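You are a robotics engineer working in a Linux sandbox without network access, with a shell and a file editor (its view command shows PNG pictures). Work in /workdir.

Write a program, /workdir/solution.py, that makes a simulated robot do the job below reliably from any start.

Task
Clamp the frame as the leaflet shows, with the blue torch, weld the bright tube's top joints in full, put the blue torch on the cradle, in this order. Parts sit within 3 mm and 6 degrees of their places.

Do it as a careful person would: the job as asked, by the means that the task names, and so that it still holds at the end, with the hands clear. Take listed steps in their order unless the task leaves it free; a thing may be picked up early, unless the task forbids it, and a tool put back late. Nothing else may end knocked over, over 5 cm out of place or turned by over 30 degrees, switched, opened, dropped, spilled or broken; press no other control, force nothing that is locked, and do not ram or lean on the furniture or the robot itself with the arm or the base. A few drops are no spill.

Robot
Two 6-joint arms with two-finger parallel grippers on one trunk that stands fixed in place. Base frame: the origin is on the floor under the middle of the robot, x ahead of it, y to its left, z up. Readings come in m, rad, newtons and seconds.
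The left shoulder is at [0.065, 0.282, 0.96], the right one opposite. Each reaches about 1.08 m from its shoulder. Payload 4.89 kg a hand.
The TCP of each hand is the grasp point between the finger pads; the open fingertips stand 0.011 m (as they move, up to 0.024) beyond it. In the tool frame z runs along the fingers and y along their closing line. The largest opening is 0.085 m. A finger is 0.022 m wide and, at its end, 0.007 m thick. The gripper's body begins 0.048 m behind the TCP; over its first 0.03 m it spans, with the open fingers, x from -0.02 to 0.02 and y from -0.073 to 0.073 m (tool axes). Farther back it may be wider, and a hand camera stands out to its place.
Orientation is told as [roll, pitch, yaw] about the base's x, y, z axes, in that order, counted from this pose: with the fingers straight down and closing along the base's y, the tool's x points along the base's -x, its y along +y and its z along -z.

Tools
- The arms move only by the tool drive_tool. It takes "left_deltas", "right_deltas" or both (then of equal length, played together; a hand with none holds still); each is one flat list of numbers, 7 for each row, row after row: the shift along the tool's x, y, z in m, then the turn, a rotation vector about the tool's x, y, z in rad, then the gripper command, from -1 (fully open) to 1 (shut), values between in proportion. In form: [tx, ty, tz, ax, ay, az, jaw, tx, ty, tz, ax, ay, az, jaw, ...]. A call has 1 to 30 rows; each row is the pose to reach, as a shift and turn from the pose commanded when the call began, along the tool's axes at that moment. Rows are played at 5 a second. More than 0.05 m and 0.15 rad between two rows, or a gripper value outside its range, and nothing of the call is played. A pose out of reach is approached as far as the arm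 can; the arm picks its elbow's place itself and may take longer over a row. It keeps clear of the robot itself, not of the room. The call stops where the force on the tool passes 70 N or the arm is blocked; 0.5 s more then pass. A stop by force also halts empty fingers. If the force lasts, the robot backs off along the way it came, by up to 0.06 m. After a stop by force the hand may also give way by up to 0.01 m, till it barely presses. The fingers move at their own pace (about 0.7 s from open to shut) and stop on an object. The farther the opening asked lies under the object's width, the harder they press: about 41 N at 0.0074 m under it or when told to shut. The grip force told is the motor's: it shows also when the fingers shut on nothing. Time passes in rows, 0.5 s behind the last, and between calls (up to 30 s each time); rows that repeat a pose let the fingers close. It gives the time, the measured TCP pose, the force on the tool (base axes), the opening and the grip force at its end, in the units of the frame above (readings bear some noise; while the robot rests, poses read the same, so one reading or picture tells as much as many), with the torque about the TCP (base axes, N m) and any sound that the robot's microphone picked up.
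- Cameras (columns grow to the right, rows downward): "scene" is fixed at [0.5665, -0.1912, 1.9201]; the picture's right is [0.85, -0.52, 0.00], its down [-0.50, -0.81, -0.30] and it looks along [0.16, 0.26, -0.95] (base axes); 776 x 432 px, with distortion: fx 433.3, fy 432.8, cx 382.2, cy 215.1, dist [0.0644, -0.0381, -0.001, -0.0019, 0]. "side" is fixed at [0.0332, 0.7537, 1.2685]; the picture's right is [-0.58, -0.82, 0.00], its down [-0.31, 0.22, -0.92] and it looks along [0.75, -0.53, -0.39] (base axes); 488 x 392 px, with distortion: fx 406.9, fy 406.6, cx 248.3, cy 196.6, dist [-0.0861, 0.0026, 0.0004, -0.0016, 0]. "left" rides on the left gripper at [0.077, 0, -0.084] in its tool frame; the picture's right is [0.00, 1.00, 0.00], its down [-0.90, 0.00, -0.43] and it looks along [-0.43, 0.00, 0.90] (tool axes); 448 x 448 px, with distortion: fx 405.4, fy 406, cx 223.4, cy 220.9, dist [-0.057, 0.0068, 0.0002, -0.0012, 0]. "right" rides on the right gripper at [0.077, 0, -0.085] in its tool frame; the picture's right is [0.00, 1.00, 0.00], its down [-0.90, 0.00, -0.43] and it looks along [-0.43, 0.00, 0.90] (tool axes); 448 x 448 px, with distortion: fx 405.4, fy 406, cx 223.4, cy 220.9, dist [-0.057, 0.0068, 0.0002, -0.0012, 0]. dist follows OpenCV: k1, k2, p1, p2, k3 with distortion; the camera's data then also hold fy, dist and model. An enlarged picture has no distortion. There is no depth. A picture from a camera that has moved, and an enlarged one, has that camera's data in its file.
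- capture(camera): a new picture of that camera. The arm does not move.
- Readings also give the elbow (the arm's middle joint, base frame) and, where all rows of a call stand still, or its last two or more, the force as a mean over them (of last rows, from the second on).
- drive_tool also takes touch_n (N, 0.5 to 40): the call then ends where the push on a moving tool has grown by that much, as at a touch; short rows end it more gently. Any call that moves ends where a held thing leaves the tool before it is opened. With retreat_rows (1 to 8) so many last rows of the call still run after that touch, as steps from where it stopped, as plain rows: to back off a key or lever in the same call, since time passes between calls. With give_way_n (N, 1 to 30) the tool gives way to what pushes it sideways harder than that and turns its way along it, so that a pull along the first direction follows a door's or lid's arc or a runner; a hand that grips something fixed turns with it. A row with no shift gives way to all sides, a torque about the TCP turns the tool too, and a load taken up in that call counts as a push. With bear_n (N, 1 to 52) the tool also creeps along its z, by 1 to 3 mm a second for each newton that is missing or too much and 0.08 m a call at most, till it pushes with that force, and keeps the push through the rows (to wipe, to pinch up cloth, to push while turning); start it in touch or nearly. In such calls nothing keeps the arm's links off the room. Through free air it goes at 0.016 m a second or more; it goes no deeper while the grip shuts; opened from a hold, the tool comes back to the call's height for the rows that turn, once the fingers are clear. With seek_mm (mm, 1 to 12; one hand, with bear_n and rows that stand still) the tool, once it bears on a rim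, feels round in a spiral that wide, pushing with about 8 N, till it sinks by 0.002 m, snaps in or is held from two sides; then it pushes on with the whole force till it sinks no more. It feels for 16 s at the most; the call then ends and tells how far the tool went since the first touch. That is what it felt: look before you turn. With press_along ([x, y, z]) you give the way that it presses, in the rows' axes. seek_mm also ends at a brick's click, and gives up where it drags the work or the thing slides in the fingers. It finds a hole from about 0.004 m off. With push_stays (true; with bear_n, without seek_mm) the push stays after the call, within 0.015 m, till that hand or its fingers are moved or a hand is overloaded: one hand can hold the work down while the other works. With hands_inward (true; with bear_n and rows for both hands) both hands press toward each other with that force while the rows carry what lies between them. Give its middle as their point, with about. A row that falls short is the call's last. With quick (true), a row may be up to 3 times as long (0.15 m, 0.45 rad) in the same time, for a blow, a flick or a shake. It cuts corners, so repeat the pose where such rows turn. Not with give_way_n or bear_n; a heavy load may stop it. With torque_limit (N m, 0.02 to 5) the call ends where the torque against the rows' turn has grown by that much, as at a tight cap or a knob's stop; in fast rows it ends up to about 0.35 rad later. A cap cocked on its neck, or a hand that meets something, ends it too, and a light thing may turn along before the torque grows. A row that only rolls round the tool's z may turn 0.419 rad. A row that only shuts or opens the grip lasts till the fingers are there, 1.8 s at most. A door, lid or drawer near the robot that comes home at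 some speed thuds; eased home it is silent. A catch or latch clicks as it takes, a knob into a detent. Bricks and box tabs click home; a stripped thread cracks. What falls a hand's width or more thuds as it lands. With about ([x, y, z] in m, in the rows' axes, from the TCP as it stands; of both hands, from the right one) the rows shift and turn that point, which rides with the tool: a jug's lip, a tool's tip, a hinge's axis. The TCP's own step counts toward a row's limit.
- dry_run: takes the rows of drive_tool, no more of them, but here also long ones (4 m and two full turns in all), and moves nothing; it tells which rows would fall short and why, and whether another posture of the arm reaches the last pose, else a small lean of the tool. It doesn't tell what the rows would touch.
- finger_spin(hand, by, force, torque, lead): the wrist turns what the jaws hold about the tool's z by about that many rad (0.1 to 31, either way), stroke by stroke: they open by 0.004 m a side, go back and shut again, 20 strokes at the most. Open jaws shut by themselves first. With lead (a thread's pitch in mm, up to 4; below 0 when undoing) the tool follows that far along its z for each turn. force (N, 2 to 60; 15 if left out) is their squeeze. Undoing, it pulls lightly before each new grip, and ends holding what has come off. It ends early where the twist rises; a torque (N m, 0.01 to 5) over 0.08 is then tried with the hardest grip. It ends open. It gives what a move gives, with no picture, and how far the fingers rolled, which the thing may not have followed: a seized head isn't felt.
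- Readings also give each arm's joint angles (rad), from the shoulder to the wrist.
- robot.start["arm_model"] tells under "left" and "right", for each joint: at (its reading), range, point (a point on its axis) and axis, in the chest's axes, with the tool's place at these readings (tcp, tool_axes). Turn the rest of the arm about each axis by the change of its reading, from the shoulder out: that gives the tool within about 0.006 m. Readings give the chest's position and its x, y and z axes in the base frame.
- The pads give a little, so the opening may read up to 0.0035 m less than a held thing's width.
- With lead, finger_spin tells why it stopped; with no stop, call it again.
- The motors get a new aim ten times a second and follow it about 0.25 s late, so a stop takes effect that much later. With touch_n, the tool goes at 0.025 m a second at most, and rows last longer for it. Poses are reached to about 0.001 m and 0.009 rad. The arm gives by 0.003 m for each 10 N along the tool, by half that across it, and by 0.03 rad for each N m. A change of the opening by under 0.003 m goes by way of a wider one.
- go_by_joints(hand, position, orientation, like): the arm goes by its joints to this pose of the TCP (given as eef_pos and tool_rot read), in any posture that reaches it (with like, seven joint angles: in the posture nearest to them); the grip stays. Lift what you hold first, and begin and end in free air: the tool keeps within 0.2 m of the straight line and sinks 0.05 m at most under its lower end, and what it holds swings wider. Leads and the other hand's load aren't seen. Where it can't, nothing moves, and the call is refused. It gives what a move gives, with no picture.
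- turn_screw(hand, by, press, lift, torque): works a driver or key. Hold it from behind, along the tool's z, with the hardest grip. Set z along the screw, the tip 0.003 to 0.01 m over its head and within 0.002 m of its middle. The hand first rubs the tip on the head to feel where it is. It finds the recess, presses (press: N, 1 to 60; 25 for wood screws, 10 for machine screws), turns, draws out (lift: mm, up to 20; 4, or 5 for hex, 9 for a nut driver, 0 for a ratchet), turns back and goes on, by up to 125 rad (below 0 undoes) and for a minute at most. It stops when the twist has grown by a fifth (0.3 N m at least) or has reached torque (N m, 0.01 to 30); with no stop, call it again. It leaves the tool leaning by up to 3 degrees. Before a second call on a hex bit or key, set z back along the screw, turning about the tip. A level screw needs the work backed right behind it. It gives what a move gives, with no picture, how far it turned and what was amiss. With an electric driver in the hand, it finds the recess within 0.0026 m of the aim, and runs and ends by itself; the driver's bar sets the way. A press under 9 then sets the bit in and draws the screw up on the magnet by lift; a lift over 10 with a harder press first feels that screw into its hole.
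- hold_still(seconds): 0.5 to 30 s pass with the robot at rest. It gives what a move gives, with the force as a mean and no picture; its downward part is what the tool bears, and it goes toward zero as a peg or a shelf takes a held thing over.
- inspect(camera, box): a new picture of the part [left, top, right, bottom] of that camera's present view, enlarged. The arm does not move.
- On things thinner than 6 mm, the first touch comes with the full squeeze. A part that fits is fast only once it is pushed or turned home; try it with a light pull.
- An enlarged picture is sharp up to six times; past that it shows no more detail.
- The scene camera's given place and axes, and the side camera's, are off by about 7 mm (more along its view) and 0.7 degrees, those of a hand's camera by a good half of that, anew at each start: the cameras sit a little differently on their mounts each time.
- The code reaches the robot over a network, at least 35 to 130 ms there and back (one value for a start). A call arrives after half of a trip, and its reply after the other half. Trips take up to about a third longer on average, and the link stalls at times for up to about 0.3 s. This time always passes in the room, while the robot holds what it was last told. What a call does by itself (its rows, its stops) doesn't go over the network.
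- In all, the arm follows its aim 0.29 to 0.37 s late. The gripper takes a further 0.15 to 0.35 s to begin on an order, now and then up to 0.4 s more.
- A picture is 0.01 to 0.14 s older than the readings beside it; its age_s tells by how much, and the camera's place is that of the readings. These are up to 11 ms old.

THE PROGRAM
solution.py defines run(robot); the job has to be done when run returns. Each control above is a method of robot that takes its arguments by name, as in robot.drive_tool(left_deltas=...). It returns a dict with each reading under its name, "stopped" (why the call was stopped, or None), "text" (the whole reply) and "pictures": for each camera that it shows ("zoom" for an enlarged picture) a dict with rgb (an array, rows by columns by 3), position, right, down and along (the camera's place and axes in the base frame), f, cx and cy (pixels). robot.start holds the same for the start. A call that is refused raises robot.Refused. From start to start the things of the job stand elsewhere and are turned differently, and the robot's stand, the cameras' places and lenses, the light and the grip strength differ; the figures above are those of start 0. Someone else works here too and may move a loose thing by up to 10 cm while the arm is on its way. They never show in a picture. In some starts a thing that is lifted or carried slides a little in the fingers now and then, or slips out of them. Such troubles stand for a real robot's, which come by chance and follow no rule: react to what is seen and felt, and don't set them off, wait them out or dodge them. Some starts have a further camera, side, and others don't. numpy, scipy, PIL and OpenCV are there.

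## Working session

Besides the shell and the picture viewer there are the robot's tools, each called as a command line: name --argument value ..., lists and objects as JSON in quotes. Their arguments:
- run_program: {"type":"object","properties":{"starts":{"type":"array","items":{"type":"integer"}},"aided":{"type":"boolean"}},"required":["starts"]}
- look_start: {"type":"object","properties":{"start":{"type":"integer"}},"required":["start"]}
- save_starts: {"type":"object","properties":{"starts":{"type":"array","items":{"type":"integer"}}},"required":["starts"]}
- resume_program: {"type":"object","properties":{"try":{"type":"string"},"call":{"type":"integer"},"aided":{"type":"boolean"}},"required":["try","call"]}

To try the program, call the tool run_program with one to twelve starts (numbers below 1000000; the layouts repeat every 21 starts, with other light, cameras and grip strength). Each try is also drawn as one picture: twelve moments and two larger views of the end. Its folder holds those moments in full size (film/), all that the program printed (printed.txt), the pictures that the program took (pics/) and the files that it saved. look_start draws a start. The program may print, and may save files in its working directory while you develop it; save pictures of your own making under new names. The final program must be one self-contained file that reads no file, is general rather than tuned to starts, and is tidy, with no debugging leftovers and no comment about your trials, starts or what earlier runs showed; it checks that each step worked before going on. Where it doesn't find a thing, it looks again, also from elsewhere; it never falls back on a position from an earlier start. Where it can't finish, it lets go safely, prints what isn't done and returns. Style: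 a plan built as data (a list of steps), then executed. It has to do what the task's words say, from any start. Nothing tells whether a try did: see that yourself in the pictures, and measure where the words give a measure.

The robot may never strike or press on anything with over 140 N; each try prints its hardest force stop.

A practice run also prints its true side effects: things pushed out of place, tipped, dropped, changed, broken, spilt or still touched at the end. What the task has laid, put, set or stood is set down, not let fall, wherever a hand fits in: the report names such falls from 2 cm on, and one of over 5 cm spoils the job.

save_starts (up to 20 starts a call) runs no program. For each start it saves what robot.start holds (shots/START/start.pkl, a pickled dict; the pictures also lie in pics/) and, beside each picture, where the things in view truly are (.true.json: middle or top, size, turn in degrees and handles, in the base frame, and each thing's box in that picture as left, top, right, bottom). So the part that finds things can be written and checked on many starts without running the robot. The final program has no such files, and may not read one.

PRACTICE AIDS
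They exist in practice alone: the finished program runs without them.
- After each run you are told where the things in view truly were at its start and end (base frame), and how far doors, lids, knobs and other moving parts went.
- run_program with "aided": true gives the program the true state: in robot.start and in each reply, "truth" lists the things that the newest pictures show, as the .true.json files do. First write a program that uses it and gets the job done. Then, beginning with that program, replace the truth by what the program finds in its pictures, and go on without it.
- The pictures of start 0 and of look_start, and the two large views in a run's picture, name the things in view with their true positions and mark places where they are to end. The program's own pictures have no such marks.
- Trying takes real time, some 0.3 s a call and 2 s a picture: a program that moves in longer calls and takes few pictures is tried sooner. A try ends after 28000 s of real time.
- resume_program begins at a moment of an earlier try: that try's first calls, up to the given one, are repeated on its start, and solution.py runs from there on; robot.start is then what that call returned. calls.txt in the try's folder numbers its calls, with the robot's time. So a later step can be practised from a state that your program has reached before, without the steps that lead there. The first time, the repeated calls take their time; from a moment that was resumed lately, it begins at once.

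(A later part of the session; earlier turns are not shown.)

```bash
cd /workdir && cat src/p1_geom.py src/p2_things.py
```

```text
"""Clamp an H frame in its fixture, weld the tube's top joints and put the torch back.

Lengths are in mm and angles in degrees. A pose is a 4 x 4 matrix in the robot's base frame unless
said otherwise. The bench frame has its origin in the middle of the fixture plate's top, x toward the
leaflet and y along the plate. A box is a pose whose columns are scaled to its half sizes.
"""
import itertools
from dataclasses import dataclass

import cv2
import numpy as np
from numpy.linalg import inv, norm
from scipy import ndimage
from scipy.optimize import least_squares
from scipy.spatial import ConvexHull
from scipy.spatial.transform import Rotation


class Setback(Exception):
    """An attempt at a step did not work."""


# ---------------------------------------------------------------------------------------- geometry

UP = np.array([0.0, 0.0, 1.0])
CORNERS = np.array(list(itertools.product((-1.0, 1.0), repeat=3)))
NEXT, LAST = [1, 2, 0], [2, 0, 1]


def cross(a, b):
    return a[..., NEXT] * b[..., LAST] - a[..., LAST] * b[..., NEXT]


def shift(x=0.0, y=0.0, z=0.0):
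    pose = np.eye(4)
    pose[:3, 3] = x, y, z
    return pose


def turn(axis, degrees):
    pose = np.eye(4)
    pose[:3, :3] = Rotation.from_euler(axis, degrees, degrees=True).as_matrix()
    return pose


def twist(six):
    """The poses of shifts and rotation vectors."""
    six = np.asarray(six, float)
    pose = np.zeros(six.shape[:-1] + (4, 4))
    pose[..., :3, :3] = Rotation.from_rotvec(six[..., 3:], degrees=True).as_matrix()
    pose[..., :3, 3], pose[..., 3, 3] = six[..., :3], 1
    return pose


def untwist(pose):
    return np.r_[pose[:3, 3], Rotation.from_matrix(pose[:3, :3]).as_rotvec(degrees=True)]


def apart(a, b):
    """Distance and angle between two poses."""
    six = untwist(inv(a) @ b)
    return norm(six[:3]), norm(six[3:])


def unit(vectors):
    return vectors / np.maximum(norm(vectors, axis=-1, keepdims=True), 1e-9)


def frame(origin, z, x):
    """Poses with the given z axis and their x axis as near to x as can be."""
    origin, z, x = np.broadcast_arrays(origin, unit(np.asarray(z, float)), np.asarray(x, float))
    y = unit(cross(z, x))
    pose = np.zeros(origin.shape[:-1] + (4, 4))
    pose[..., :3, :] = np.stack([cross(y, z), y, z, origin], axis=-1)
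    pose[..., 3, 3] = 1
    return pose


def apply(pose, points):
    return np.asarray(points, float) @ pose[:3, :3].T + pose[:3, 3]


def straight(start, goal, step, angle=7.0):
    """Evenly spaced poses after start, up to goal."""
    six = untwist(inv(start) @ goal)
    count = int(np.ceil(max(norm(six[:3]) / step, norm(six[3:]) / angle, 1)))
    return [start @ twist(six * k / count) for k in range(1, count + 1)]


def box(x0, x1, y0, y1, z0, z1):
    centre = shift((x0 + x1) / 2, (y0 + y1) / 2, (z0 + z1) / 2)
    return centre @ np.diag([abs(x1 - x0) / 2, abs(y1 - y0) / 2, abs(z1 - z0) / 2, 1])


def rod(start, end, radius, extra=0.0):
    """Square boxes from start to end, reaching past both by extra."""
    start, end = np.asarray(start, float), np.asarray(end, float)
    boxes = frame((start + end) / 2, end - start, np.array([0.001, 0.002, 1.0]))
    boxes[..., :3, :2] *= radius
    boxes[..., :3, 2] *= norm(end - start, axis=-1, keepdims=True) / 2 + extra
    return boxes


def grown(boxes, margin):
    boxes = boxes.copy()
    boxes[..., :3, :3] *= 1 + margin / norm(boxes[..., :3, :3], axis=-2, keepdims=True)
    return boxes


def separation(a, b):
    """The widest gap between pairs of boxes along any separating axis; below zero where they overlap."""
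    half_a, half_b = norm(a[:, :3, :3], axis=1), norm(b[:, :3, :3], axis=1)
    axes_a = (a[:, :3, :3] / half_a[:, None]).transpose(0, 2, 1)
    turned = axes_a @ (b[:, :3, :3] / half_b[:, None])
    between, size = axes_a @ (b[:, :3, 3:] - a[:, :3, 3:]), np.abs(turned)
    half_a, half_b = half_a[:, :, None], half_b[:, None]
    faces_a = np.abs(between) - half_a - (size * half_b).sum(2, keepdims=True)
    faces_b = np.abs((turned * between).sum(1, keepdims=True)) - half_b - (size * half_a).sum(1, keepdims=True)
    edges = (np.abs(between[:, LAST] * turned[:, NEXT] - between[:, NEXT] * turned[:, LAST])
             - half_a[:, NEXT] * size[:, LAST] - half_a[:, LAST] * size[:, NEXT]
             - half_b[..., NEXT] * size[..., LAST] - half_b[..., LAST] * size[..., NEXT])
    edges = np.where(size < 0.9999, edges / np.sqrt(np.maximum(1 - size ** 2, 1e-6)), -np.inf)
    return np.maximum(np.maximum(faces_a, faces_b), edges).max((1, 2))


def clearance(moving, fixed, enough=16.0):
    """For each set of moving boxes, its least separation from the fixed ones, up to enough."""
    centres, spans = moving[..., :3, 3], np.abs(moving[..., :3, :3]).sum(-1) + enough
    places, sizes = fixed[:, :3, 3], np.abs(fixed[:, :3, :3]).sum(-1)
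    low, high = (centres - spans).min(1, keepdims=True), (centres + spans).max(1, keepdims=True)
    sets, others = np.nonzero(((low < places + sizes) & (high > places - sizes)).all(-1))
    pairs, members = np.nonzero((np.abs(centres[sets] - places[others, None]) < spans[sets] + sizes[others, None]).all(-1))
    least = np.full(len(moving), float(enough))
    np.minimum.at(least, sets[pairs], separation(moving[sets[pairs], members], fixed[others[pairs]]))
    return least


def inside(points, boxes):
    """For each box, which of the points lie in it."""
    local = inv(boxes)
    return np.abs(points @ local[:, :3, :3].transpose(0, 2, 1) + local[:, None, :3, 3]).max(-1) < 1


def hidden(eye, points, boxes):
    """Which points have one of the boxes between them and the eye."""
    local = inv(boxes)
    origin = (local[:, :3, :3] @ eye + local[:, :3, 3])[:, None]
    rays = (points - eye) @ local[:, :3, :3].transpose(0, 2, 1) + 1e-12
    low, high = (-1 - origin) / rays, (1 - origin) / rays
    enter, leave = np.minimum(low, high).max(-1), np.maximum(low, high).min(-1)
    return ((enter < leave) & (enter < 1) & (leave > 0)).any(0)


class Shape:
    """A body made of convex pieces, with points along its edges for fitting it to pictures.

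    Pieces for which no hue is given only hide the others. Edges that bend by less than crease show in outline alone.
    """

    def __init__(self, pieces, hues, crease, spacing=1.5):
        self.pieces, self.crease = [np.asarray(piece, float) for piece in pieces], np.cos(np.radians(crease))
        self.corners = np.concatenate(self.pieces)
        self.middle = (self.corners.min(0) + self.corners.max(0)) / 2
        self.radius = norm(self.corners - self.middle, axis=1).max()
        hulls = [ConvexHull(piece) for piece in self.pieces]
        self.planes = [np.unique(hull.equations.round(6), axis=0) for hull in hulls]
        samples = []
        for hull, hue in zip(hulls, hues):
            for start, end, one, other in self._edges(hull):
                runs = int(np.ceil(norm(end - start) / (spacing * RUN)))
                for run in ((np.arange(runs * RUN) + 0.5) / (runs * RUN)).reshape(runs, RUN):
                    points, along = start + run[:, None] * (end - start), unit(end - start)
                    if not self._seamless(points.mean(0), along, one):
                        samples.append((points, along, one, other, norm(end - start) / runs, hue))
        self.runs, self.along, self.one, self.other, self.lengths, self.hues = map(np.array, zip(*samples))
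        self.alike = (np.array(hues)[:, None] == self.hues).all(-1)

    @staticmethod
    def _edges(hull):
        for face, neighbours in enumerate(hull.neighbors):
            for neighbour in neighbours[neighbours > face]:
                one, other = hull.equations[[face, neighbour], :3]
                if one @ other < 0.999:
                    ends = np.intersect1d(hull.simplices[face], hull.simplices[neighbour])
                    yield *hull.points[ends], one, other

    def _seamless(self, point, along, normal):
        """Whether an edge is buried in the body or lies flush in a face."""
        angles = np.radians(np.arange(5, 360, 10))[:, None]
        ring = point + 0.2 * (np.cos(angles) * normal + np.sin(angles) * cross(along, normal))
        inside = np.any([(ring @ p[:, :3].T + p[:, 3] < 0).all(1) for p in self.planes], axis=0).sum()
        return inside in (len(ring), len(ring) / 2)

    def _met(self, eye, points, until):
        """For each piece, whether the rays from the eye to the points meet it before that share of the way."""
        met = []
        for planes in self.planes:
            slope = (points - eye) @ planes[:, :3].T + 1e-12
            reach = -(planes[:, :3] @ eye + planes[:, 3]) / slope
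            enter = np.where(slope < 0, reach, -np.inf).max(1)
            met.append(enter < np.minimum(np.where(slope > 0, reach, np.inf).min(1), until))
        return np.array(met)

    def visible(self, eye):
        """The runs of edge points seen from the eye, their outward ways and which are on the outline of their hue."""
        middles = self.runs.mean(1)
        sight = unit(eye - middles)
        one, other = (self.one * sight).sum(1) > 0, (self.other * sight).sum(1) > 0
        keep = np.nonzero((one != other) | (one & other & ((self.one * self.other).sum(1) < self.crease)))[0]
        keep = keep[~self._met(eye, middles[keep] + 0.6 * sight[keep], 1).any(0)]
        outward = unit(cross(self.along[keep], sight[keep]))
        outward *= np.sign((outward * (self.one + self.other)[keep]).sum(1, keepdims=True) + 1e-9)
        behind = self._met(eye, middles[keep] + 0.4 * outward, np.inf)[:len(self.alike)]
        return keep, outward, ~(behind & self.alike[:, keep]).any(0)


RUN = 5  # edge points that are matched together


def prism(axis, start, end, section):
    """Corners of a section drawn along an axis; the section gives the other two axes in order."""
    return np.array([np.insert(np.array(corner, float), axis, at) for at in (start, end) for corner in section])


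def rounded(width, height, radius, facets=3):
    """Corners of a centred rectangle with round corners."""
    return [(sx * (width / 2 - radius + radius * np.cos(a)), sy * (height / 2 - radius + radius * np.sin(a)))
            for sx in (-1, 1) for sy in (-1, 1) for a in np.linspace(0, np.pi / 2, facets + 1)]


def cone(start, end, first, last, sides=12):
    """Corners of a round piece that tapers from one radius to another."""
    axes = frame(np.zeros(3), np.subtract(end, start), np.array([0.3, 1.0, 0.2]))
    angles = np.linspace(0, 2 * np.pi, sides, endpoint=False)[:, None]
    ring = np.cos(angles) * axes[:3, 0] + np.sin(angles) * axes[:3, 1]
    return np.concatenate([start + first * ring, end + last * ring])


# ------------------------------------------------------------------------------------------ things

HANDS = ("left", "right")
SIDE = {"left": 1, "right": -1}
OTHER = {"left": "right", "right": "left"}
FULL_OPENING = 85.0
SQUARE, SLIGHT, STEEP = (0,), (4, -4, 8, -8), (14, -14, 22, -22, 30, -30)      # skews of the pads to a part's sides

# A hue is told by how far one colour channel stands above another.
GREY, YELLOW, RED, BLUE, COPPER = np.array([(0, 0, 0), (0, 1, -1), (1, -1, 0), (-1, 0, 1), (1, 0, -1)], np.float32)


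def fingertip(opening):
    """How far the fingertips stand beyond the TCP."""
    return np.sqrt(57 ** 2 - (opening / 2 - 6) ** 2) - 31.5


def hand_boxes(narrow, wide=None):
    """The room that a hand takes while its fingers go between two openings; the fingers come first."""
    wide = narrow if wide is None else wide
    tip, back, inner, outer = fingertip(narrow), fingertip(wide), narrow / 2, wide / 2
    fingers = [box(-half, half, side * inner, side * (outer + thick), back - top, tip - bottom)
               for half, thick, top, bottom in ((11, 7, 38, 0), (11, 13, 40, 5.5), (15, 34, 60, 36))
               for side in (-1, 1)]
    body = [box(-20, 20, -43, 43, -100, -40), box(-17, 17, -outer - 36, outer + 36, -62, back - 56),
            box(-20, 20, -73, 73, -98, -56), box(-42, 42, -28, 28, -200, -97), box(-28, 28, -42, 42, -200, -97),
            box(-60, -30, -20, 20, -126, -79), box(59, 101, -19, 19, -119, -77), box(30, 80, -19, 19, -130, -97),
            box(-48, 48, -48, 48, -295, -190)]
    return np.array(fingers + body)


HAND_BOXES = len(hand_boxes(0))


class Kind:
    """A sort of loose part: its looks, its room, the ways to hold it and the ways it lies."""

    def __init__(self, name, shape, boxes, grasps, rests, symmetries, entry, axis=0):
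        self.name, self.shape, self.boxes = name, shape, np.array(boxes)
        self.rests, self.symmetries = rests, symmetries
        self.entry = entry      # a height over its place at which it is still clear of the fixture
        self.pivot = shift(z=axis)      # on the line along x about which the pads can rock it
        self.outer = box(*np.c_[shape.corners.min(0), shape.corners.max(0)].ravel())
        self.ranges = 170 + 1.2 * shape.radius + np.array([0, 50, 120])     # good distances for a camera
        grasps = [(pose, width, cost) for pose, width, cost in grasps
                  if clearance((pose @ hand_boxes(width + 4))[None], self.boxes)[0] > 1.2]
        self.grasps, self.widths, self.costs = map(np.array, zip(*grasps))

    def upright(self, pose):
        return max((pose @ symmetry for symmetry in self.symmetries), key=lambda option: option[2, 2])

    def rocked(self, pose, skew):
        """The pose in which pads leave a part when they close on it at a skew."""
        return shift(z=min(abs(skew) / 4, 2)) @ pose @ self.pivot @ turn("x", skew) @ inv(self.pivot)

    def skew_costs(self, skew):
        """The added cost of each grasp; at a steep skew only a thin wall comes square in the pads."""
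        return np.where((self.widths < 10) | (skew not in STEEP), np.sqrt(abs(skew) / 2.5), np.inf)


def pinches(width, centre, closing, depths, cost):
    """Grasps from all round the closing axis, with the fingertips some way past a centre."""
    return [(shift(*centre) @ closing @ turn("y", lean) @ turn("z", flip) @ shift(z=depth - fingertip(width)),
             width, cost + 0.12 * (depths[0] - depth))
            for lean in range(0, 360, 10) for flip in (0, 180) for depth in depths]


def make_nest():
    """The nest's origin is between its pins under its floor, with x toward its closed end."""
    wall = [(13.1, 6), (18.1, 6), (18.1, 20), (15.8, 20), (13.1, 16)]
    pieces = [prism(2, 0, 6, list(itertools.product((-19.8, 25.7), (-18.1, 18.1)))),
              prism(0, -19.8, 25.7, wall), prism(0, -19.8, 25.7, [(-y, z) for y, z in wall]),
              prism(1, -13.1, 13.1, [(y + 7.6, z) for y, z in wall])]
    boxes = [box(-19.8, 25.7, -18.1, 18.1, 0, 6), box(20.7, 25.7, -18.1, 18.1, 0, 20), box(-17.4, 17.4, -4.9, 4.9, -11, 0)]
    boxes += [box(-19.8, 25.7, side * 13.1, side * 18.1, 0, 20) for side in (-1, 1)]
    across, lengthwise = np.eye(4), turn("z", 90)
    grasps = pinches(45.5, (3, 0, 7), lengthwise, (9, 5.5), 3.0)
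    for x, cost in ((3, 0), (-7, 0.7), (13, 0.7), (-14, 2.5), (20, 2.5)):
        grasps += pinches(36.2, (x, 0, 10), across, (7, 4, 1, -2), cost)
    for side in (-1, 1):
        grasps += pinches(5.0, (0, side * 15.6, 15), across, (6.5, 4.5, 2.5), 3.0)
        grasps += pinches(20.0, (3, side * 11, 10), turn("x", 90), (4, 1), 1.5)
    rests = [shift(z=11), shift(z=25.7) @ turn("y", 90)] + [shift(z=18.1) @ turn("x", a) for a in (90, -90)]
    return Kind("nest", Shape(pieces, [YELLOW] * 4, 25), boxes, grasps, rests, [np.eye(4)], 16, 10)


def make_bar(name, length, entry):
    """A square tube with its origin in its middle and x along it."""
    offsets = [x for x in (0, 12, 22, 32, 48, 64, 80) if x < length / 2 - 12]
    grasps = [grasp for x in offsets + [-x for x in offsets[1:]]
              for grasp in pinches(25.0, (x, 0, 0), np.eye(4), (7, 4, 1, -2), (x / 30) ** 2) if grasp[0][2, 2] < 0]
    symmetries = [turn("z", yaw) @ turn("x", roll) for yaw in (0, 180) for roll in (0, 90, 180, 270)]
    return Kind(name, Shape([prism(0, -length / 2, length / 2, rounded(24.7, 24.7, 3.3))], [GREY], 53, 2.0),
                [box(-length / 2, length / 2, -12.5, 12.5, -12.5, 12.5)], grasps,
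                [shift(z=12.5)], symmetries, entry)


NEST, BEAM, TUBE = make_nest(), make_bar("beam", 190, 18), make_bar("tube", 123, 27)
NEST_PINS = [cone((x, 0, 0), (x, 0, -11), 4.9, 4.9) for x in (-12.5, 12.5)]

# The fixture and its surroundings, in the bench frame.
TABLE_Z, TABLE_FRONT = -32.0, -225.0
HOLES = np.array([(x, y, 0) for x in (-87.5, -62.5, 62.5, 87.5) for y in (-75, -25, 25, 75)], float)
TUBE_X, TOP_FACE_Z = 25.0, 31.0
TABLE = box(TABLE_FRONT, 600, -750, 750, -80, TABLE_Z)
PLATE = box(-112, 112, -170, 170, TABLE_Z, 0)
RACK = box(-191, -147, -175, 175, TABLE_Z, -20)
EARTH_LEAD = [(142, -115, 2), (190, -115, -22), (245, -190, -26), (265, -260, -26), (330, -295, 0)]
FITTINGS = np.array(
    [box(x - 7, x + 7, y - 7, y + 7, 0, 6) for x in (-91, 91) for y in (-147, 147)]
    + [box(TUBE_X - 18, TUBE_X + 18, y - 6, y + 6, 0, 20) for y in (-40, 40)]
    + [box(92, 144, -127, -103, -2, 10)] + [rod(a, b, 8) for a, b in zip(EARTH_LEAD, EARTH_LEAD[1:])])
BACKDROP = np.array([box(280, 500, -240, 60, TABLE_Z, 200), box(290, 600, -490, -240, TABLE_Z, 260)])
LEAFLET_WIDTH = 420.0
LEAFLET = np.array([turn("y", 27) @ box(-6, 200, -LEAFLET_WIDTH / 2 - 30, LEAFLET_WIDTH / 2 + 30, -5, 340)])
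TORCH_LEAD = np.array([box(55, 130, -700, -500, TABLE_Z, 75), box(130, 360, -720, -370, TABLE_Z, 40)])

# A toggle clamp. A lever's frame has its origin in the pivot and z along the handle.
CLAMP_X, LEVER_OPEN, LEVER_SHUT = -28.0, 62.0, 2.0      # the lever's lean from upright
LEVER_HANDLE, LEVER_OPENING = np.array([0, 0, 94.0]), 40.0
LEVER_GRASPS = np.array([shift(z=102) @ turn("z", closing) @ turn("y", 180 + tilt)
                         for closing in range(0, 360, 90) for tilt in range(-60, 61, 15)])


def lever_pose(side, lean):
    return shift(CLAMP_X, side * 149, 27) @ turn("z", 90 - 90 * side) @ turn("x", -lean)


def clamp_boxes(side, lean):
    """Boxes of a clamp in the bench frame; the lever's handle comes last."""
    mount = shift(CLAMP_X) @ turn("z", 90 - 90 * side)
    lowered = 80 * (LEVER_OPEN - lean) / (LEVER_OPEN - LEVER_SHUT)
    arm = mount @ shift(0, 127, 53) @ turn("x", 10 + lowered)
    return np.array([mount @ box(-22, 22, 113, 164, 0, 10), mount @ box(-14, 14, 117, 161, 0, 35),
                     mount @ box(-12, 12, 117, 137, 35, 63), arm @ box(-9, 9, -8, 8, 0, 70),
                     arm @ box(-8, 8, -24, 26, 44, 60), lever_pose(side, lean) @ box(-13, 13, -20, 9, 0, 62),
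                     lever_pose(side, lean) @ box(-7, 7, -10, 10, 62, 119)])


# The torch. Its frame lies on the handle's axis, with x toward the nozzle and z toward the trigger.
NOZZLE = shift(148.5, 0, -62.2) @ turn("y", -35)        # at the nozzle's tip, with z up its axis
WIRE = NOZZLE @ shift(0.8)
TRIGGER = np.array([30.0, 0, 26])       # the middle of its top
CRADLE = np.array([box(-106, 65, -30, 30, -91, -85)]       # in the frame of the torch that lies on it
                  + [box(x - 6, x + 6, -half, half, low, high) for x in (39, -80)
                     for half, low, high in ((24, -85, -18), (31, -18, 11))])


def make_torch():
    handle = np.concatenate([prism(0, x, x, rounded(size, size, size / 3.1, 4))
                             for x, size in ((-94.3, 25.5), (-86.5, 32.3), (45, 32.3), (54.8, 22))])
    trigger = np.concatenate([prism(2, z, z, np.add(rounded(29.1 - less, 16 - less, 3), (TRIGGER[0], 0)))
                              for z, less in ((17, 5.4), (19.7, 0), (25.2, 0), (26.7, 3))])
    nozzle = apply(NOZZLE, np.concatenate([cone((0, 0, 0), (0, 0, 16), 5.6, 8.2, 16), cone((0, 0, 16), (0, 0, 42), 8.2, 8.2, 16)]))
    bend = [(54, 0, 0), (92, 0, 0), (111, 0, -10), apply(NOZZLE, (0, 0, 42))]
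    plain = [cone(a, b, 6, 6) for a, b in zip(bend, bend[1:])] + [cone((-137, 0, 0), (-94, 0, 0), 7, 11)]
    boxes = [box(-95, 55, -16.5, 16.5, -16.5, 16.5), box(15, 45, -8, 8, 16.5, 26), box(-137, -95, -11, 11, -11, 11),
             box(55, 103, -6, 6, -6, 6), NOZZLE @ box(-8, 8, -8, 8, 0, 72)]
    grasps = [grasp for x in (-10, -20, -30, -40) for grasp in pinches(34.0, (x, 0, 0), np.eye(4), (13,), -x / 20)
              if grasp[0][0, 2] > 0.1 and grasp[0][2, 2] < -0.6]       # from behind, which leaves the trigger free
    return Kind("torch", Shape([handle, trigger, nozzle, *plain], [BLUE, RED, COPPER], 120), boxes, grasps, [], [np.eye(4)], 32)


TORCH = make_torch()
HANDLE_MIDDLE, CRADLE_HEIGHT = np.array([-20.0, 0, 0]), TABLE_Z + 91
NOZZLE_CORNERS = apply(NOZZLE @ box(-8, 8, -8, 8, 0, 42), CORNERS)
JOINT_Y, JOINT_HALF = 62.0, 12.5


def joint_frame(side):
    """The middle of one of the tube's top joints in the bench frame, with x along it."""
    return shift(TUBE_X, side * JOINT_Y, TOP_FACE_Z)
```

```bash
cd /workdir && cat src/p4_vision.py
```

```text
# ------------------------------------------------------------------------------------------ vision

VIVID = 0.36        # the tint from which a colour counts


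def blur(image, sigma):
    return cv2.GaussianBlur(image, (0, 0), sigma)


def lookup(image, pixels):
    """The image's values between its pixels."""
    values = [ndimage.map_coordinates(layer, (pixels[..., 1], pixels[..., 0]), order=1, mode="nearest")
              for layer in np.atleast_3d(image).transpose(2, 0, 1)]
    return values[0] if image.ndim == 2 else np.stack(values, axis=-1)


def tint(colours, hue):
    return (colours * hue).sum(-1) / ((colours * np.abs(hue)).sum(-1) + 20)


class View:
    """An undistorted picture with its camera's pose and the robot's own boxes at that moment."""

    def __init__(self, picture, pose, body):
        self.image = np.asarray(picture["rgb"], np.float32)
        self.focal, self.centre = picture["f"], np.array([picture["cx"], picture["cy"]]) - 0.5
        self.size = np.array(self.image.shape[1::-1])
        self.pose, self.body = pose, body[~inside(pose[None, :3, 3], body)[:, 0]]

    @property
    def eye(self):
        return self.pose[:3, 3]

    def project(self, points):
        local = (points - self.eye) @ self.pose[:3, :3]
        return self.focal * local[..., :2] / np.maximum(local[..., 2:], 1) + self.centre

    def on_level(self, pixels, height):
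        """Where the pixels' rays meet a level plane."""
        rays = np.insert((pixels - self.centre) / self.focal, 2, 1, axis=-1) @ self.pose[:3, :3].T
        return self.eye + rays * (height - self.eye[2]) / rays[..., 2:]

    def pixel_size(self, point):
        return (point - self.eye) @ self.pose[:3, 2] / self.focal

    def shows(self, points, blockers=()):
        pixels = self.project(points)
        boxes = np.array([*self.body, *blockers])
        return ((pixels > 2) & (pixels < self.size - 3)).all(-1) & ~hidden(self.eye, points, boxes)

    def cover(self, boxes):
        """The pixels that boxes take up."""
        mask = np.zeros(self.image.shape[:2], np.uint8)
        for corners in (apply(one, CORNERS) for one in boxes):
            if ((corners - self.eye) @ self.pose[:3, 2]).min() > 5:
                cv2.fillConvexPoly(mask, cv2.convexHull(self.project(corners).round().astype(np.int32)), 1)
        return mask


class Chart:
    """Views laid flat on a level rectangle, given by a pose and the x and y ranges in it."""

    def __init__(self, views, pose, xs, ys, pitch):
        self.pose, self.pitch = pose @ shift(xs[0], ys[0]), pitch
        cells = np.meshgrid(np.arange((xs[1] - xs[0]) / pitch), np.arange((ys[1] - ys[0]) / pitch))
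        points = self.point(np.stack(cells, axis=-1))
        self.image = np.zeros(points.shape, np.float32)
        self.sources = np.full(points.shape[:2], -1)
        self.maps = [(view, view.project(points).astype(np.float32)) for view in views]
        for number, (view, pixels) in enumerate(self.maps):
            fine = pitch / view.pixel_size(points.mean((0, 1)))
            image = blur(view.image, 0.4 * fine) if fine > 1.2 else view.image
            shown = cv2.remap(1 - view.cover(view.body), pixels, None, cv2.INTER_NEAREST) > 0
            shown &= ((pixels >= 1) & (pixels <= view.size - 2)).all(-1)
            self.image[shown] = cv2.remap(image, pixels, None, cv2.INTER_CUBIC)[shown].clip(0, 255)
            self.sources[shown] = number
        self.valid = self.sources >= 0

    def point(self, cells):
        return apply(self.pose, np.insert(np.asarray(cells, float) * self.pitch, 2, 0, axis=-1))

    def free(self, boxes):
        """The cells that show something other than these boxes."""
        return np.any([(cv2.remap(view.cover(boxes), pixels, None, cv2.INTER_NEAREST) == 0) & (self.sources == number)
                       for number, (view, pixels) in enumerate(self.maps)], axis=0)


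# The fixture plate is found, and the cameras are calibrated, by the plate's sixteen holes.

def dark_spots(view, level, span):
    """Points on a level where the view shows round dark spots of the holes' size."""
    pitch = max(0.7 * view.pixel_size(level[:3, 3]), 0.5)
    chart = Chart([view], level, (-span, span), (-span, span), pitch)
    grey = chart.image.mean(2)
    width = int(20 / pitch) | 1
    ground = cv2.morphologyEx(grey, cv2.MORPH_CLOSE, cv2.getStructuringElement(cv2.MORPH_ELLIPSE, (width, width)))
    dark = np.clip((0.85 - grey / (ground + 1)) / 0.3, 0, 1) * (ground > np.median(grey[chart.valid]) * 0.7)
    labels, _ = ndimage.label(dark > 0.3)
    spots = []
    for index, window in enumerate(ndimage.find_objects(labels), 1):
        rows, columns = np.nonzero(labels[window] == index)
        if not 45 < len(rows) * pitch ** 2 < 190 or not chart.valid[window].all():
            continue
        cells = np.c_[columns + window[1].start, rows + window[0].start]
        weights = dark[cells[:, 1], cells[:, 0]]
        spread = np.linalg.eigvalsh(np.cov(cells.T, aweights=weights))
        if spread[0] > (0.75 - 0.15 * pitch) * spread[1]:
            spots.append(chart.point(np.average(cells, axis=0, weights=weights)))
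    return np.array(spots).reshape(-1, 3)


def find_holes(view, level, span):
    """The numbers and pixels of the plate's holes in a view, and the bench pose that they suggest."""
    spots = dark_spots(view, level, span)
    seen, pattern = spots[:, 0] + 1j * spots[:, 1], HOLES[:, 0] + 1j * HOLES[:, 1]
    best = (0, None, None)
    for (one, other), (a, b) in itertools.product(itertools.permutations(seen, 2), ((0, 15), (3, 12), (5, 10), (6, 9))):
        scale = (other - one) / (pattern[b] - pattern[a])
        if 0.85 < abs(scale) < 1.15 and scale.real > 0:
            middle = (one + other) / 2
            misses = np.abs(middle + scale * pattern[:, None] - seen).min(1)
            best = max(best, (np.maximum(1 - misses / 6, 0).sum(), middle, scale), key=lambda option: option[0])
    if best[0] < 9.5:
        return None
    _, middle, scale = best
    misses = np.abs(middle + scale * pattern[:, None] - seen)
    numbers = np.nonzero(misses.min(1) < 4)[0]
    centre = view.eye + (np.array([middle.real, middle.imag, level[2, 3]]) - view.eye) / abs(scale)
    return numbers, view.project(spots[misses.argmin(1)[numbers]]), shift(*centre) @ turn("z", np.angle(scale, deg=True))


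def calibrate(sightings, bench):
    """The bench pose and each camera's correction from (camera, view, hole numbers, pixels)."""
    cameras = sorted({camera for camera, *_ in sightings})
    spreads = np.array([[8.0] * 3 + [0.7] * 3 if camera == "scene" else [4.0] * 3 + [0.4] * 3 for camera in cameras])

    def unpack(values):
        return (shift(*values[:3]) @ bench @ turn("z", values[3]),
                dict(zip(cameras, map(twist, values[4:].reshape(-1, 6)))))

    def misses(values):
        pose, corrections = unpack(values)
        errors = [values[4:] / spreads.ravel()]
        for camera, view, numbers, pixels in sightings:
            points = apply(view.pose @ inv(view.pose @ corrections[camera]) @ pose, HOLES[numbers])
            errors.append(((view.project(points) - pixels) * view.pixel_size(pose[:3, 3]) / 0.5).ravel())
        return np.concatenate(errors)

    result = least_squares(misses, np.zeros(4 + spreads.size), loss="soft_l1", f_scale=2.0)
    return *unpack(result.x), 0.5 * np.sqrt(np.mean(result.fun[spreads.size:] ** 2))


# Shapes are fitted to the edges in the views.

def edge_runs(view, shape, pose, blockers):
    """A shape's edge runs that a view shows: their numbers, outward ways and whether they are tinted outline."""
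    numbers, outward, outline = shape.visible(apply(inv(pose), view.eye))
    middles = apply(pose, shape.runs[numbers].mean(1))
    shown = view.shows(middles + 2 * unit(view.eye - middles), blockers)
    return numbers[shown], outward[shown], outline[shown] & shape.hues[numbers[shown]].any(1)


def contrast(inner, outer, hues, tinted):
    """How well colours on two sides of an edge bear it out; 1 and more is a clear edge."""
    ratio = np.abs(np.log((inner.sum(-1) + 30) / (outer.sum(-1) + 30))) / 0.1
    if not hues.any():
        return ratio
    drop = np.maximum(((inner - outer) * hues).sum(-1), 0) / (0.1 * (inner * np.abs(hues)).sum(-1) + 5)
    return np.where(tinted, drop, ratio * (tint(outer, hues) > 0.2))


def match_edges(view, shape, pose, blockers, reach):
    """For each shown edge run: its middle, outward way, the offset to the picture's edge, its strength and length."""
    numbers, outward, tinted = edge_runs(view, shape, pose, blockers)
    points, outward = apply(pose, shape.runs[numbers]), outward @ pose[:3, :3].T
    pitch = max(0.5 * view.pixel_size(pose[:3, 3]), reach / 16)
    count = int(reach / pitch) + 2
    steps = np.arange(-count - 3, count + 4) * pitch
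    probes = points[:, :, None] + steps[:, None] * outward[:, None, None]
    profiles = ndimage.uniform_filter1d(lookup(view.image, view.project(probes)).mean(1), 3, axis=1)
    strength = contrast(profiles[:, :-4], profiles[:, 4:], shape.hues[numbers, None], tinted[:, None])
    slope = strength[:, 1:-1]
    peaks = (slope >= strength[:, :-2]) & (slope >= strength[:, 2:])
    best = (np.sqrt(slope) * peaks * np.exp(-0.5 * (steps[3:-3] / reach) ** 2)).argmax(1)
    before, top, after = (strength[np.arange(len(best)), best + k] for k in range(3))
    offsets = steps[3:-3][best] + pitch * np.clip(0.5 * (after - before) / (2 * top - before - after + 1e-6), -1, 1)
    return points.mean(1), outward, offsets, np.minimum(top, 1) * peaks.any(1), shape.lengths[numbers], tinted


@dataclass
class Fit:
    pose: np.ndarray
    support: float      # share of the shown edges that the pictures bear out, in the worst direction
    length: float       # length of the shown edges
    spread: np.ndarray  # standard deviations along and about the axes of the prior


def fit(views, shape, pose, blockers, slack, axes=None, reaches=(4, 2.5, 1.5, 1, 0.8)):
    """Refine a pose. Slack gives the likely error of the first pose along and about the axes."""
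    axes = np.eye(3) if axes is None else axes[:3, :3]
    moved = np.zeros(6)
    for reach in reaches:
        middles, outward, offsets, strengths, lengths, tinted = map(np.concatenate, zip(
            *(match_edges(view, shape, pose, blockers, reach) for view in views)))
        centre = apply(pose, shape.middle)
        levers = np.c_[outward @ axes, np.radians(cross(middles - centre, outward) @ axes)]
        noise = max(0.3, reach / 4, *(0.5 * view.pixel_size(centre) for view in views))
        trust = strengths * np.minimum(lengths, 6) / 6 * np.where(tinted | (reach < 2) | ~shape.hues.any(), 1, 0.1)
        step = np.zeros(6)
        for scale in (3, 2, 1, 1):
            weights = trust / (1 + ((offsets - levers @ step) / (scale * noise)) ** 2) / noise ** 2
            normal = levers.T * weights @ levers + np.diag(np.power(slack, -2.0))
            step = np.linalg.solve(normal, levers.T @ (weights * offsets) - moved / np.square(slack))
        moved += step
        pose = shift(*centre) @ twist(np.r_[axes @ step[:3], axes @ step[3:]]) @ shift(*-centre) @ pose
    borne = strengths * np.exp(-0.5 * ((offsets - levers @ step) / (1.5 * noise)) ** 2)
    telling = lengths[:, None] * (outward @ pose[:3, :3]) ** 2
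    shares = (borne @ telling + 15 * borne @ lengths / max(lengths.sum(), 1)) / (telling.sum(0) + 15)
    return Fit(pose, shares.min(), lengths.sum(), np.sqrt(np.diag(inv(normal))))


def rank_poses(views, shape, pose, options, blockers, width=1.5):
    """Poses near a pose, sorted by how well the views bear out the shape's edges there."""
    total = np.zeros(len(options))
    for view in views:
        numbers, outward, tinted = edge_runs(view, shape, pose, blockers)
        image = blur(view.image, max(0.5 * width / view.pixel_size(pose[:3, 3]), 0.6))
        inner, outer = (lookup(image, view.project(
            (shape.runs[numbers].mean(1) + side * width * outward) @ options[:, :3, :3].transpose(0, 2, 1) + options[:, None, :3, 3]))
            for side in (-1, 1))
        strength = contrast(inner, outer, shape.hues[numbers], tinted)
        weights = shape.lengths[numbers] * np.where(np.abs(shape.along[numbers, 0]) < 0.5, 2, 1) * (1 + 2 * tinted)
        total += (strength / (strength + 2)) @ weights
    return options[np.argsort(-total)]


def search(views, shape, pose, blockers, slack, axes=None):
    """Fit a shape whose pose may be off by up to about twice the slack."""
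    middle = shift(*apply(pose, shape.middle))
    middle[:3, :3] = np.eye(3) if axes is None else axes[:3, :3]
    steps = [1.5] * 3 + [np.degrees(1.5 / shape.radius)] * 3
    grids = [np.linspace(-2 * s, 2 * s, 2 * min(int(2 * s / step), 8) + 1) if s > step else [0] for s, step in zip(slack, steps)]
    options = middle @ twist(np.array(list(itertools.product(*grids)))) @ inv(middle) @ pose
    starts = [pose]
    for option in rank_poses(views, shape, pose, options, blockers)[:60]:
        if len(starts) < 4 and all(norm(apply(option, shape.corners) - apply(s, shape.corners), axis=1).max() > 3 for s in starts):
            starts.append(option)
    return max((fit(views, shape, start, blockers, slack, axes, (2.5, 1.5, 1, 0.8)) for start in starts),
               key=lambda found: found.support)


# Nests are found by their colour and outline.

def yellowest(chart, masked):
    """The middle of the chart's fullest yellow patch of a nest's size, and how much of it is yellow."""
    yellow = (tint(chart.image, YELLOW) > VIVID) & (chart.image[..., 1] > 35) & chart.free(masked)
    _, share, _, cell = cv2.minMaxLoc(blur(yellow.astype(np.float32), 13 / chart.pitch))
    return chart.point(cell), share


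class NestMap:
    """A view's surroundings of a point at one cell a mm: 1 where yellow, -1 where not, 0 where unknown."""
    HALF = 64

    def __init__(self, view, point, blockers, yellow):
        self.view, self.scale, self.middle = view, view.pixel_size(point), view.project(point)
        cells = np.stack(np.meshgrid(*[np.arange(-self.HALF, self.HALF + 1)] * 2), axis=-1)
        pixels = self.middle + cells / self.scale
        high = tint(lookup(blur(view.image, max(0.4 / self.scale, 0.3)), pixels), YELLOW)
        near = view.on_level(pixels, point[2] + 12).reshape(-1, 3)
        known = view.shows(near, grown(blockers, 1.0)).reshape(high.shape)
        self.values = (np.clip((high - VIVID) / 0.08, -1, 1) * known).astype(np.float32)
        self.values[(lookup(view.cover(yellow), pixels) > 0) & (self.values > 0)] = 0

    def outline(self, pose, half):
        def cells(points):
            return cv2.convexHull((((self.view.project(points) - self.middle) * self.scale + half) * 8).astype(np.int32))

        mask = np.zeros((2 * half + 1,) * 2, np.float32)
        for piece in NEST.shape.pieces:
            cv2.fillConvexPoly(mask, cells(apply(pose, piece)), 1, shift=3)
        if pose[:3, 2] @ (self.view.eye - pose[:3, 3]) < 0:
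            for pin in NEST_PINS:
                cv2.fillConvexPoly(mask, cells(apply(pose, pin)), -0.7, shift=3)
        return mask

    def best_place(self, pose):
        """The agreement at the outline's best place, and the pixel to which the map's middle moves for it."""
        _, value, _, cell = cv2.minMaxLoc(cv2.matchTemplate(self.values, self.outline(pose, 36), cv2.TM_CCORR))
        return value, self.middle + (np.array(cell) + 36 - self.HALF) / self.scale

    def agreement(self, pose):
        return (self.values * self.outline(pose, self.HALF)).sum()


def nearest_point(views, pixels, guess, slack):
    """The point that the views see at these pixels, drawn weakly toward a guess."""
    weights = np.diag(np.power(slack, -2.0))
    normal, pull = weights, weights @ guess
    for view, pixel in zip(views, pixels):
        way = unit(view.on_level(pixel, guess[2]) - view.eye)
        across = np.eye(3) - np.outer(way, way)
        normal, pull = normal + across, pull + across @ view.eye
    return np.linalg.solve(normal, pull)


def find_nest(views, point, blockers, yellow, attitudes, slack):
    """The fit of a nest near a point, tried from some attitudes, and the share of its outline that is yellow."""
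    maps = [NestMap(view, point, blockers, yellow) for view in views]
    options = []
    for attitude in attitudes:
        values, pixels = zip(*(one.best_place(shift(*point) @ attitude @ shift(*-NEST.shape.middle)) for one in maps))
        options.append((sum(values), attitude, pixels))
    fits = []
    for _, attitude, pixels in sorted(options, key=lambda option: -option[0])[:3 + len(options) // 50]:
        start = shift(*nearest_point(views, pixels, point, slack[:3])) @ attitude @ shift(*-NEST.shape.middle)
        fits.append(fit(views, NEST.shape, start, blockers, slack, reaches=(4, 3, 2.5, 2, 1.5, 1, 0.8)))

    def merit(found):
        return sum(one.agreement(found.pose) for one in maps) / (1500 * len(maps))

    best = max(fits, key=lambda found: merit(found) + found.support)
    return best, merit(best)


UPRIGHT = [turn("z", yaw) for yaw in range(0, 360, 15)]
ON_ITS_PINS = [yaw @ turn("x", roll) for yaw in UPRIGHT for roll in (0, 36, -36)]
ANY_WAY_UP = [yaw @ frame(np.zeros(3), up, (1, 0.01, 0.3)).T for yaw in UPRIGHT
              for up in itertools.product((-1, 0, 1), repeat=3) if any(up)]


# Bars are found by their straight edges.

def bar_poses(chart, kind, masked, count):
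    """The likeliest poses of a bar whose top face lies in the chart, with scores."""
    length, bright = kind.outer[0, 0] * 2 / chart.pitch, kind is TUBE
    half, end = int(round(12 / chart.pitch)), int(round(length / 2))
    valid = (cv2.erode(chart.valid.astype(np.uint8), np.ones((5, 5))) * chart.free(masked)).astype(np.float32)
    grey = np.log(chart.image.mean(2) + 10)
    grey -= blur(grey * valid, 50 / chart.pitch) / (blur(valid, 50 / chart.pitch) + 1e-6)
    size = int(np.hypot(*grey.shape))
    best, angles = np.zeros(grey.shape, np.float32), np.zeros(grey.shape)
    for angle in np.arange(0, 180, 2.5):
        warp = cv2.getRotationMatrix2D((grey.shape[1] / 2, grey.shape[0] / 2), angle, 1)
        warp[:, 2] += (size - np.array(grey.shape[::-1])) / 2
        level, seen = (cv2.warpAffine(layer, warp, (size, size)) for layer in (grey, valid))
        sides, ends = (np.abs(cv2.blur(cv2.Sobel(level, cv2.CV_32F, *way) * seen, window))
                       for way, window in (((0, 1), (end // 2, 1)), ((1, 0), (1, 2 * half - 2))))
        sides = cv2.dilate(sides / (sides + 0.5), np.ones((2, 1)))
        ends = cv2.dilate(ends / (ends + 0.5), np.ones((1, 2)))
        sides = cv2.blur(sides, (3 * end // 2, 1))
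        inner = cv2.blur(level * seen, (2 * end - 2, 2 * half - 4))
        one, other = np.roll(sides, half, 0), np.roll(sides, -half, 0)
        score = 0.6 * np.sqrt(np.maximum(one * other, 0)) + 0.2 * (np.roll(ends, end, 1) + np.roll(ends, -end, 1))
        score *= np.clip(0.6 + 3 * (inner - 0.15 if bright else 0.05 - inner), 0, 1)
        score = cv2.warpAffine(score, warp, grey.shape[::-1], flags=cv2.WARP_INVERSE_MAP | cv2.INTER_LINEAR)
        angles[score > best] = angle
        best = np.maximum(best, score)
    found = []
    for _ in range(count):
        _, score, _, cell = cv2.minMaxLoc(best)
        angle = angles[cell[::-1]]
        found.append((score, shift(*chart.point(cell) - chart.pose[:3, 3]) @ chart.pose @ turn("z", angle) @ shift(z=-12.5)))
        cv2.fillConvexPoly(best, cv2.boxPoints((cell, (1.6 * length, 3.6 * half), angle)).astype(np.int32), 0)
    return found


def find_propped_bar(views, kind, pose, blockers, eye):
    """The fit of a bar that looked from the eye as if it lay at a pose, but whose ends may be higher or lower."""
    ends = apply(pose, np.outer((-1, 1), kind.outer[:3, 0]))
    rises = np.array(list(itertools.product(np.arange(-36, 73, 4.0), repeat=2)))[..., None]
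    ends = ends + (eye - ends) * rises / (eye - ends)[:, 2:]
    ways = unit(ends[:, 1] - ends[:, 0])
    poses = frame(ends.mean(1), UP - ways[:, 2:] * ways, ways)[np.abs(ways[:, 2]) < 0.55]
    poses = np.concatenate([poses @ shift(along) for along in range(-20, 21, 5)])
    starts = [start for roll in (turn("x", angle) for angle in range(-30, 46, 15))
              for start in rank_poses(views, kind.shape, pose @ roll, poses @ roll, blockers, 2.0)[:3]]
    return max((fit(views, kind.shape, start, blockers, (4, 3, 3, 8, 2, 2), start) for start in starts),
               key=lambda found: found.support)


def patches(image, hue, least=VIVID):
    """The pixels of each patch of a hue that no other hue outdoes, the largest first."""
    tints = tint(blur(image, 0.7), hue)
    labels, _ = ndimage.label((tints > least) & (tints > tint(image, YELLOW) + 0.15))
    found = [np.argwhere(labels[window] == number)[:, ::-1] + (window[1].start, window[0].start)
             for number, window in enumerate(ndimage.find_objects(labels), 1)]
    return sorted(found, key=len, reverse=True)


def long_axis(points):
    return np.linalg.eigh(np.cov(points.T))[1][:, -1]


def torch_from_above(chart, masked):
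    """The pose of a torch whose handle, the largest blue patch, lies level in the chart; the trigger tells its front."""
    image = chart.image * chart.free(masked)[..., None]
    blue, red = ([chart.point(cells) for cells in patches(image, hue)] for hue in (BLUE, RED))
    if not blue or len(blue[0]) * chart.pitch ** 2 < 1500:
        return None
    handle, way = blue[0], long_axis(blue[0])
    middle = handle.mean(0) + way * np.percentile((handle - handle.mean(0)) @ way, (1, 99)).mean()
    trigger = min((points.mean(0) for points in red), key=lambda point: norm(point - middle), default=middle + way)
    return frame(middle, UP, way * np.sign((trigger - middle) @ way)) @ shift(*-HANDLE_MIDDLE)


def judge_bead(view, joint):
    """The ends of each stretch of a joint that no bead covers, and whether the bead is dull brown anywhere.

    A sound bead is a little warmer in colour than the steel, a spoilt one much warmer.
    """
    chart = Chart([view], joint, (-20, 20), (-12, 12), 0.25)
    warmth = tint(blur(chart.image, 1.5), COPPER)
    bead, brown = (ndimage.binary_opening(ndimage.binary_fill_holes(warmth > np.median(warmth) + more), np.ones((size, size)))
                   for more, size in ((0.045, 7), (0.155, 13)))
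    along = np.arange(bead.shape[1]) * chart.pitch - 20
    seam, across = np.abs(np.arange(len(bead)) * chart.pitch - 12) < 1.2, np.abs(along) < JOINT_HALF - 0.7
    bare = along[across & ~bead[seam].any(0)]
    stretches = [(run[0], run[-1]) for run in np.split(bare, 1 + np.nonzero(np.diff(bare) > 8)[0]) if len(run)]
    return stretches, brown[seam][:, across].any()


def leaflet_foot(chart):
    """The pose of the nearest long edge across the chart behind which it gets brighter, and how clear it is."""
    rise = cv2.Sobel(blur(np.log(chart.image.mean(2) + 10), 2 / chart.pitch), cv2.CV_32F, 1, 0) / (8 * chart.pitch)
    rise = np.clip(rise / 0.012, 0, 1) * cv2.erode(chart.valid.astype(np.uint8), np.ones((9, 9)))
    half, options = int(LEAFLET_WIDTH / 2 / chart.pitch), []
    for angle in range(-30, 31):
        end = half * np.array([-np.sin(np.radians(angle)), np.cos(np.radians(angle))])
        line = cv2.line(np.zeros((2 * half + 1,) * 2, np.float32), *np.int32([half - end, half + end]), 1)
        clear = cv2.filter2D(rise, -1, line / line.sum(), borderType=cv2.BORDER_CONSTANT)
        _, score, _, cell = cv2.minMaxLoc(clear - np.arange(clear.shape[1]) * chart.pitch / 700)
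        options.append((score, cell, angle, clear[cell[::-1]]))
    _, cell, angle, clear = max(options)
    return chart.pose @ shift(*np.multiply(cell, chart.pitch)) @ turn("z", angle), clear
```

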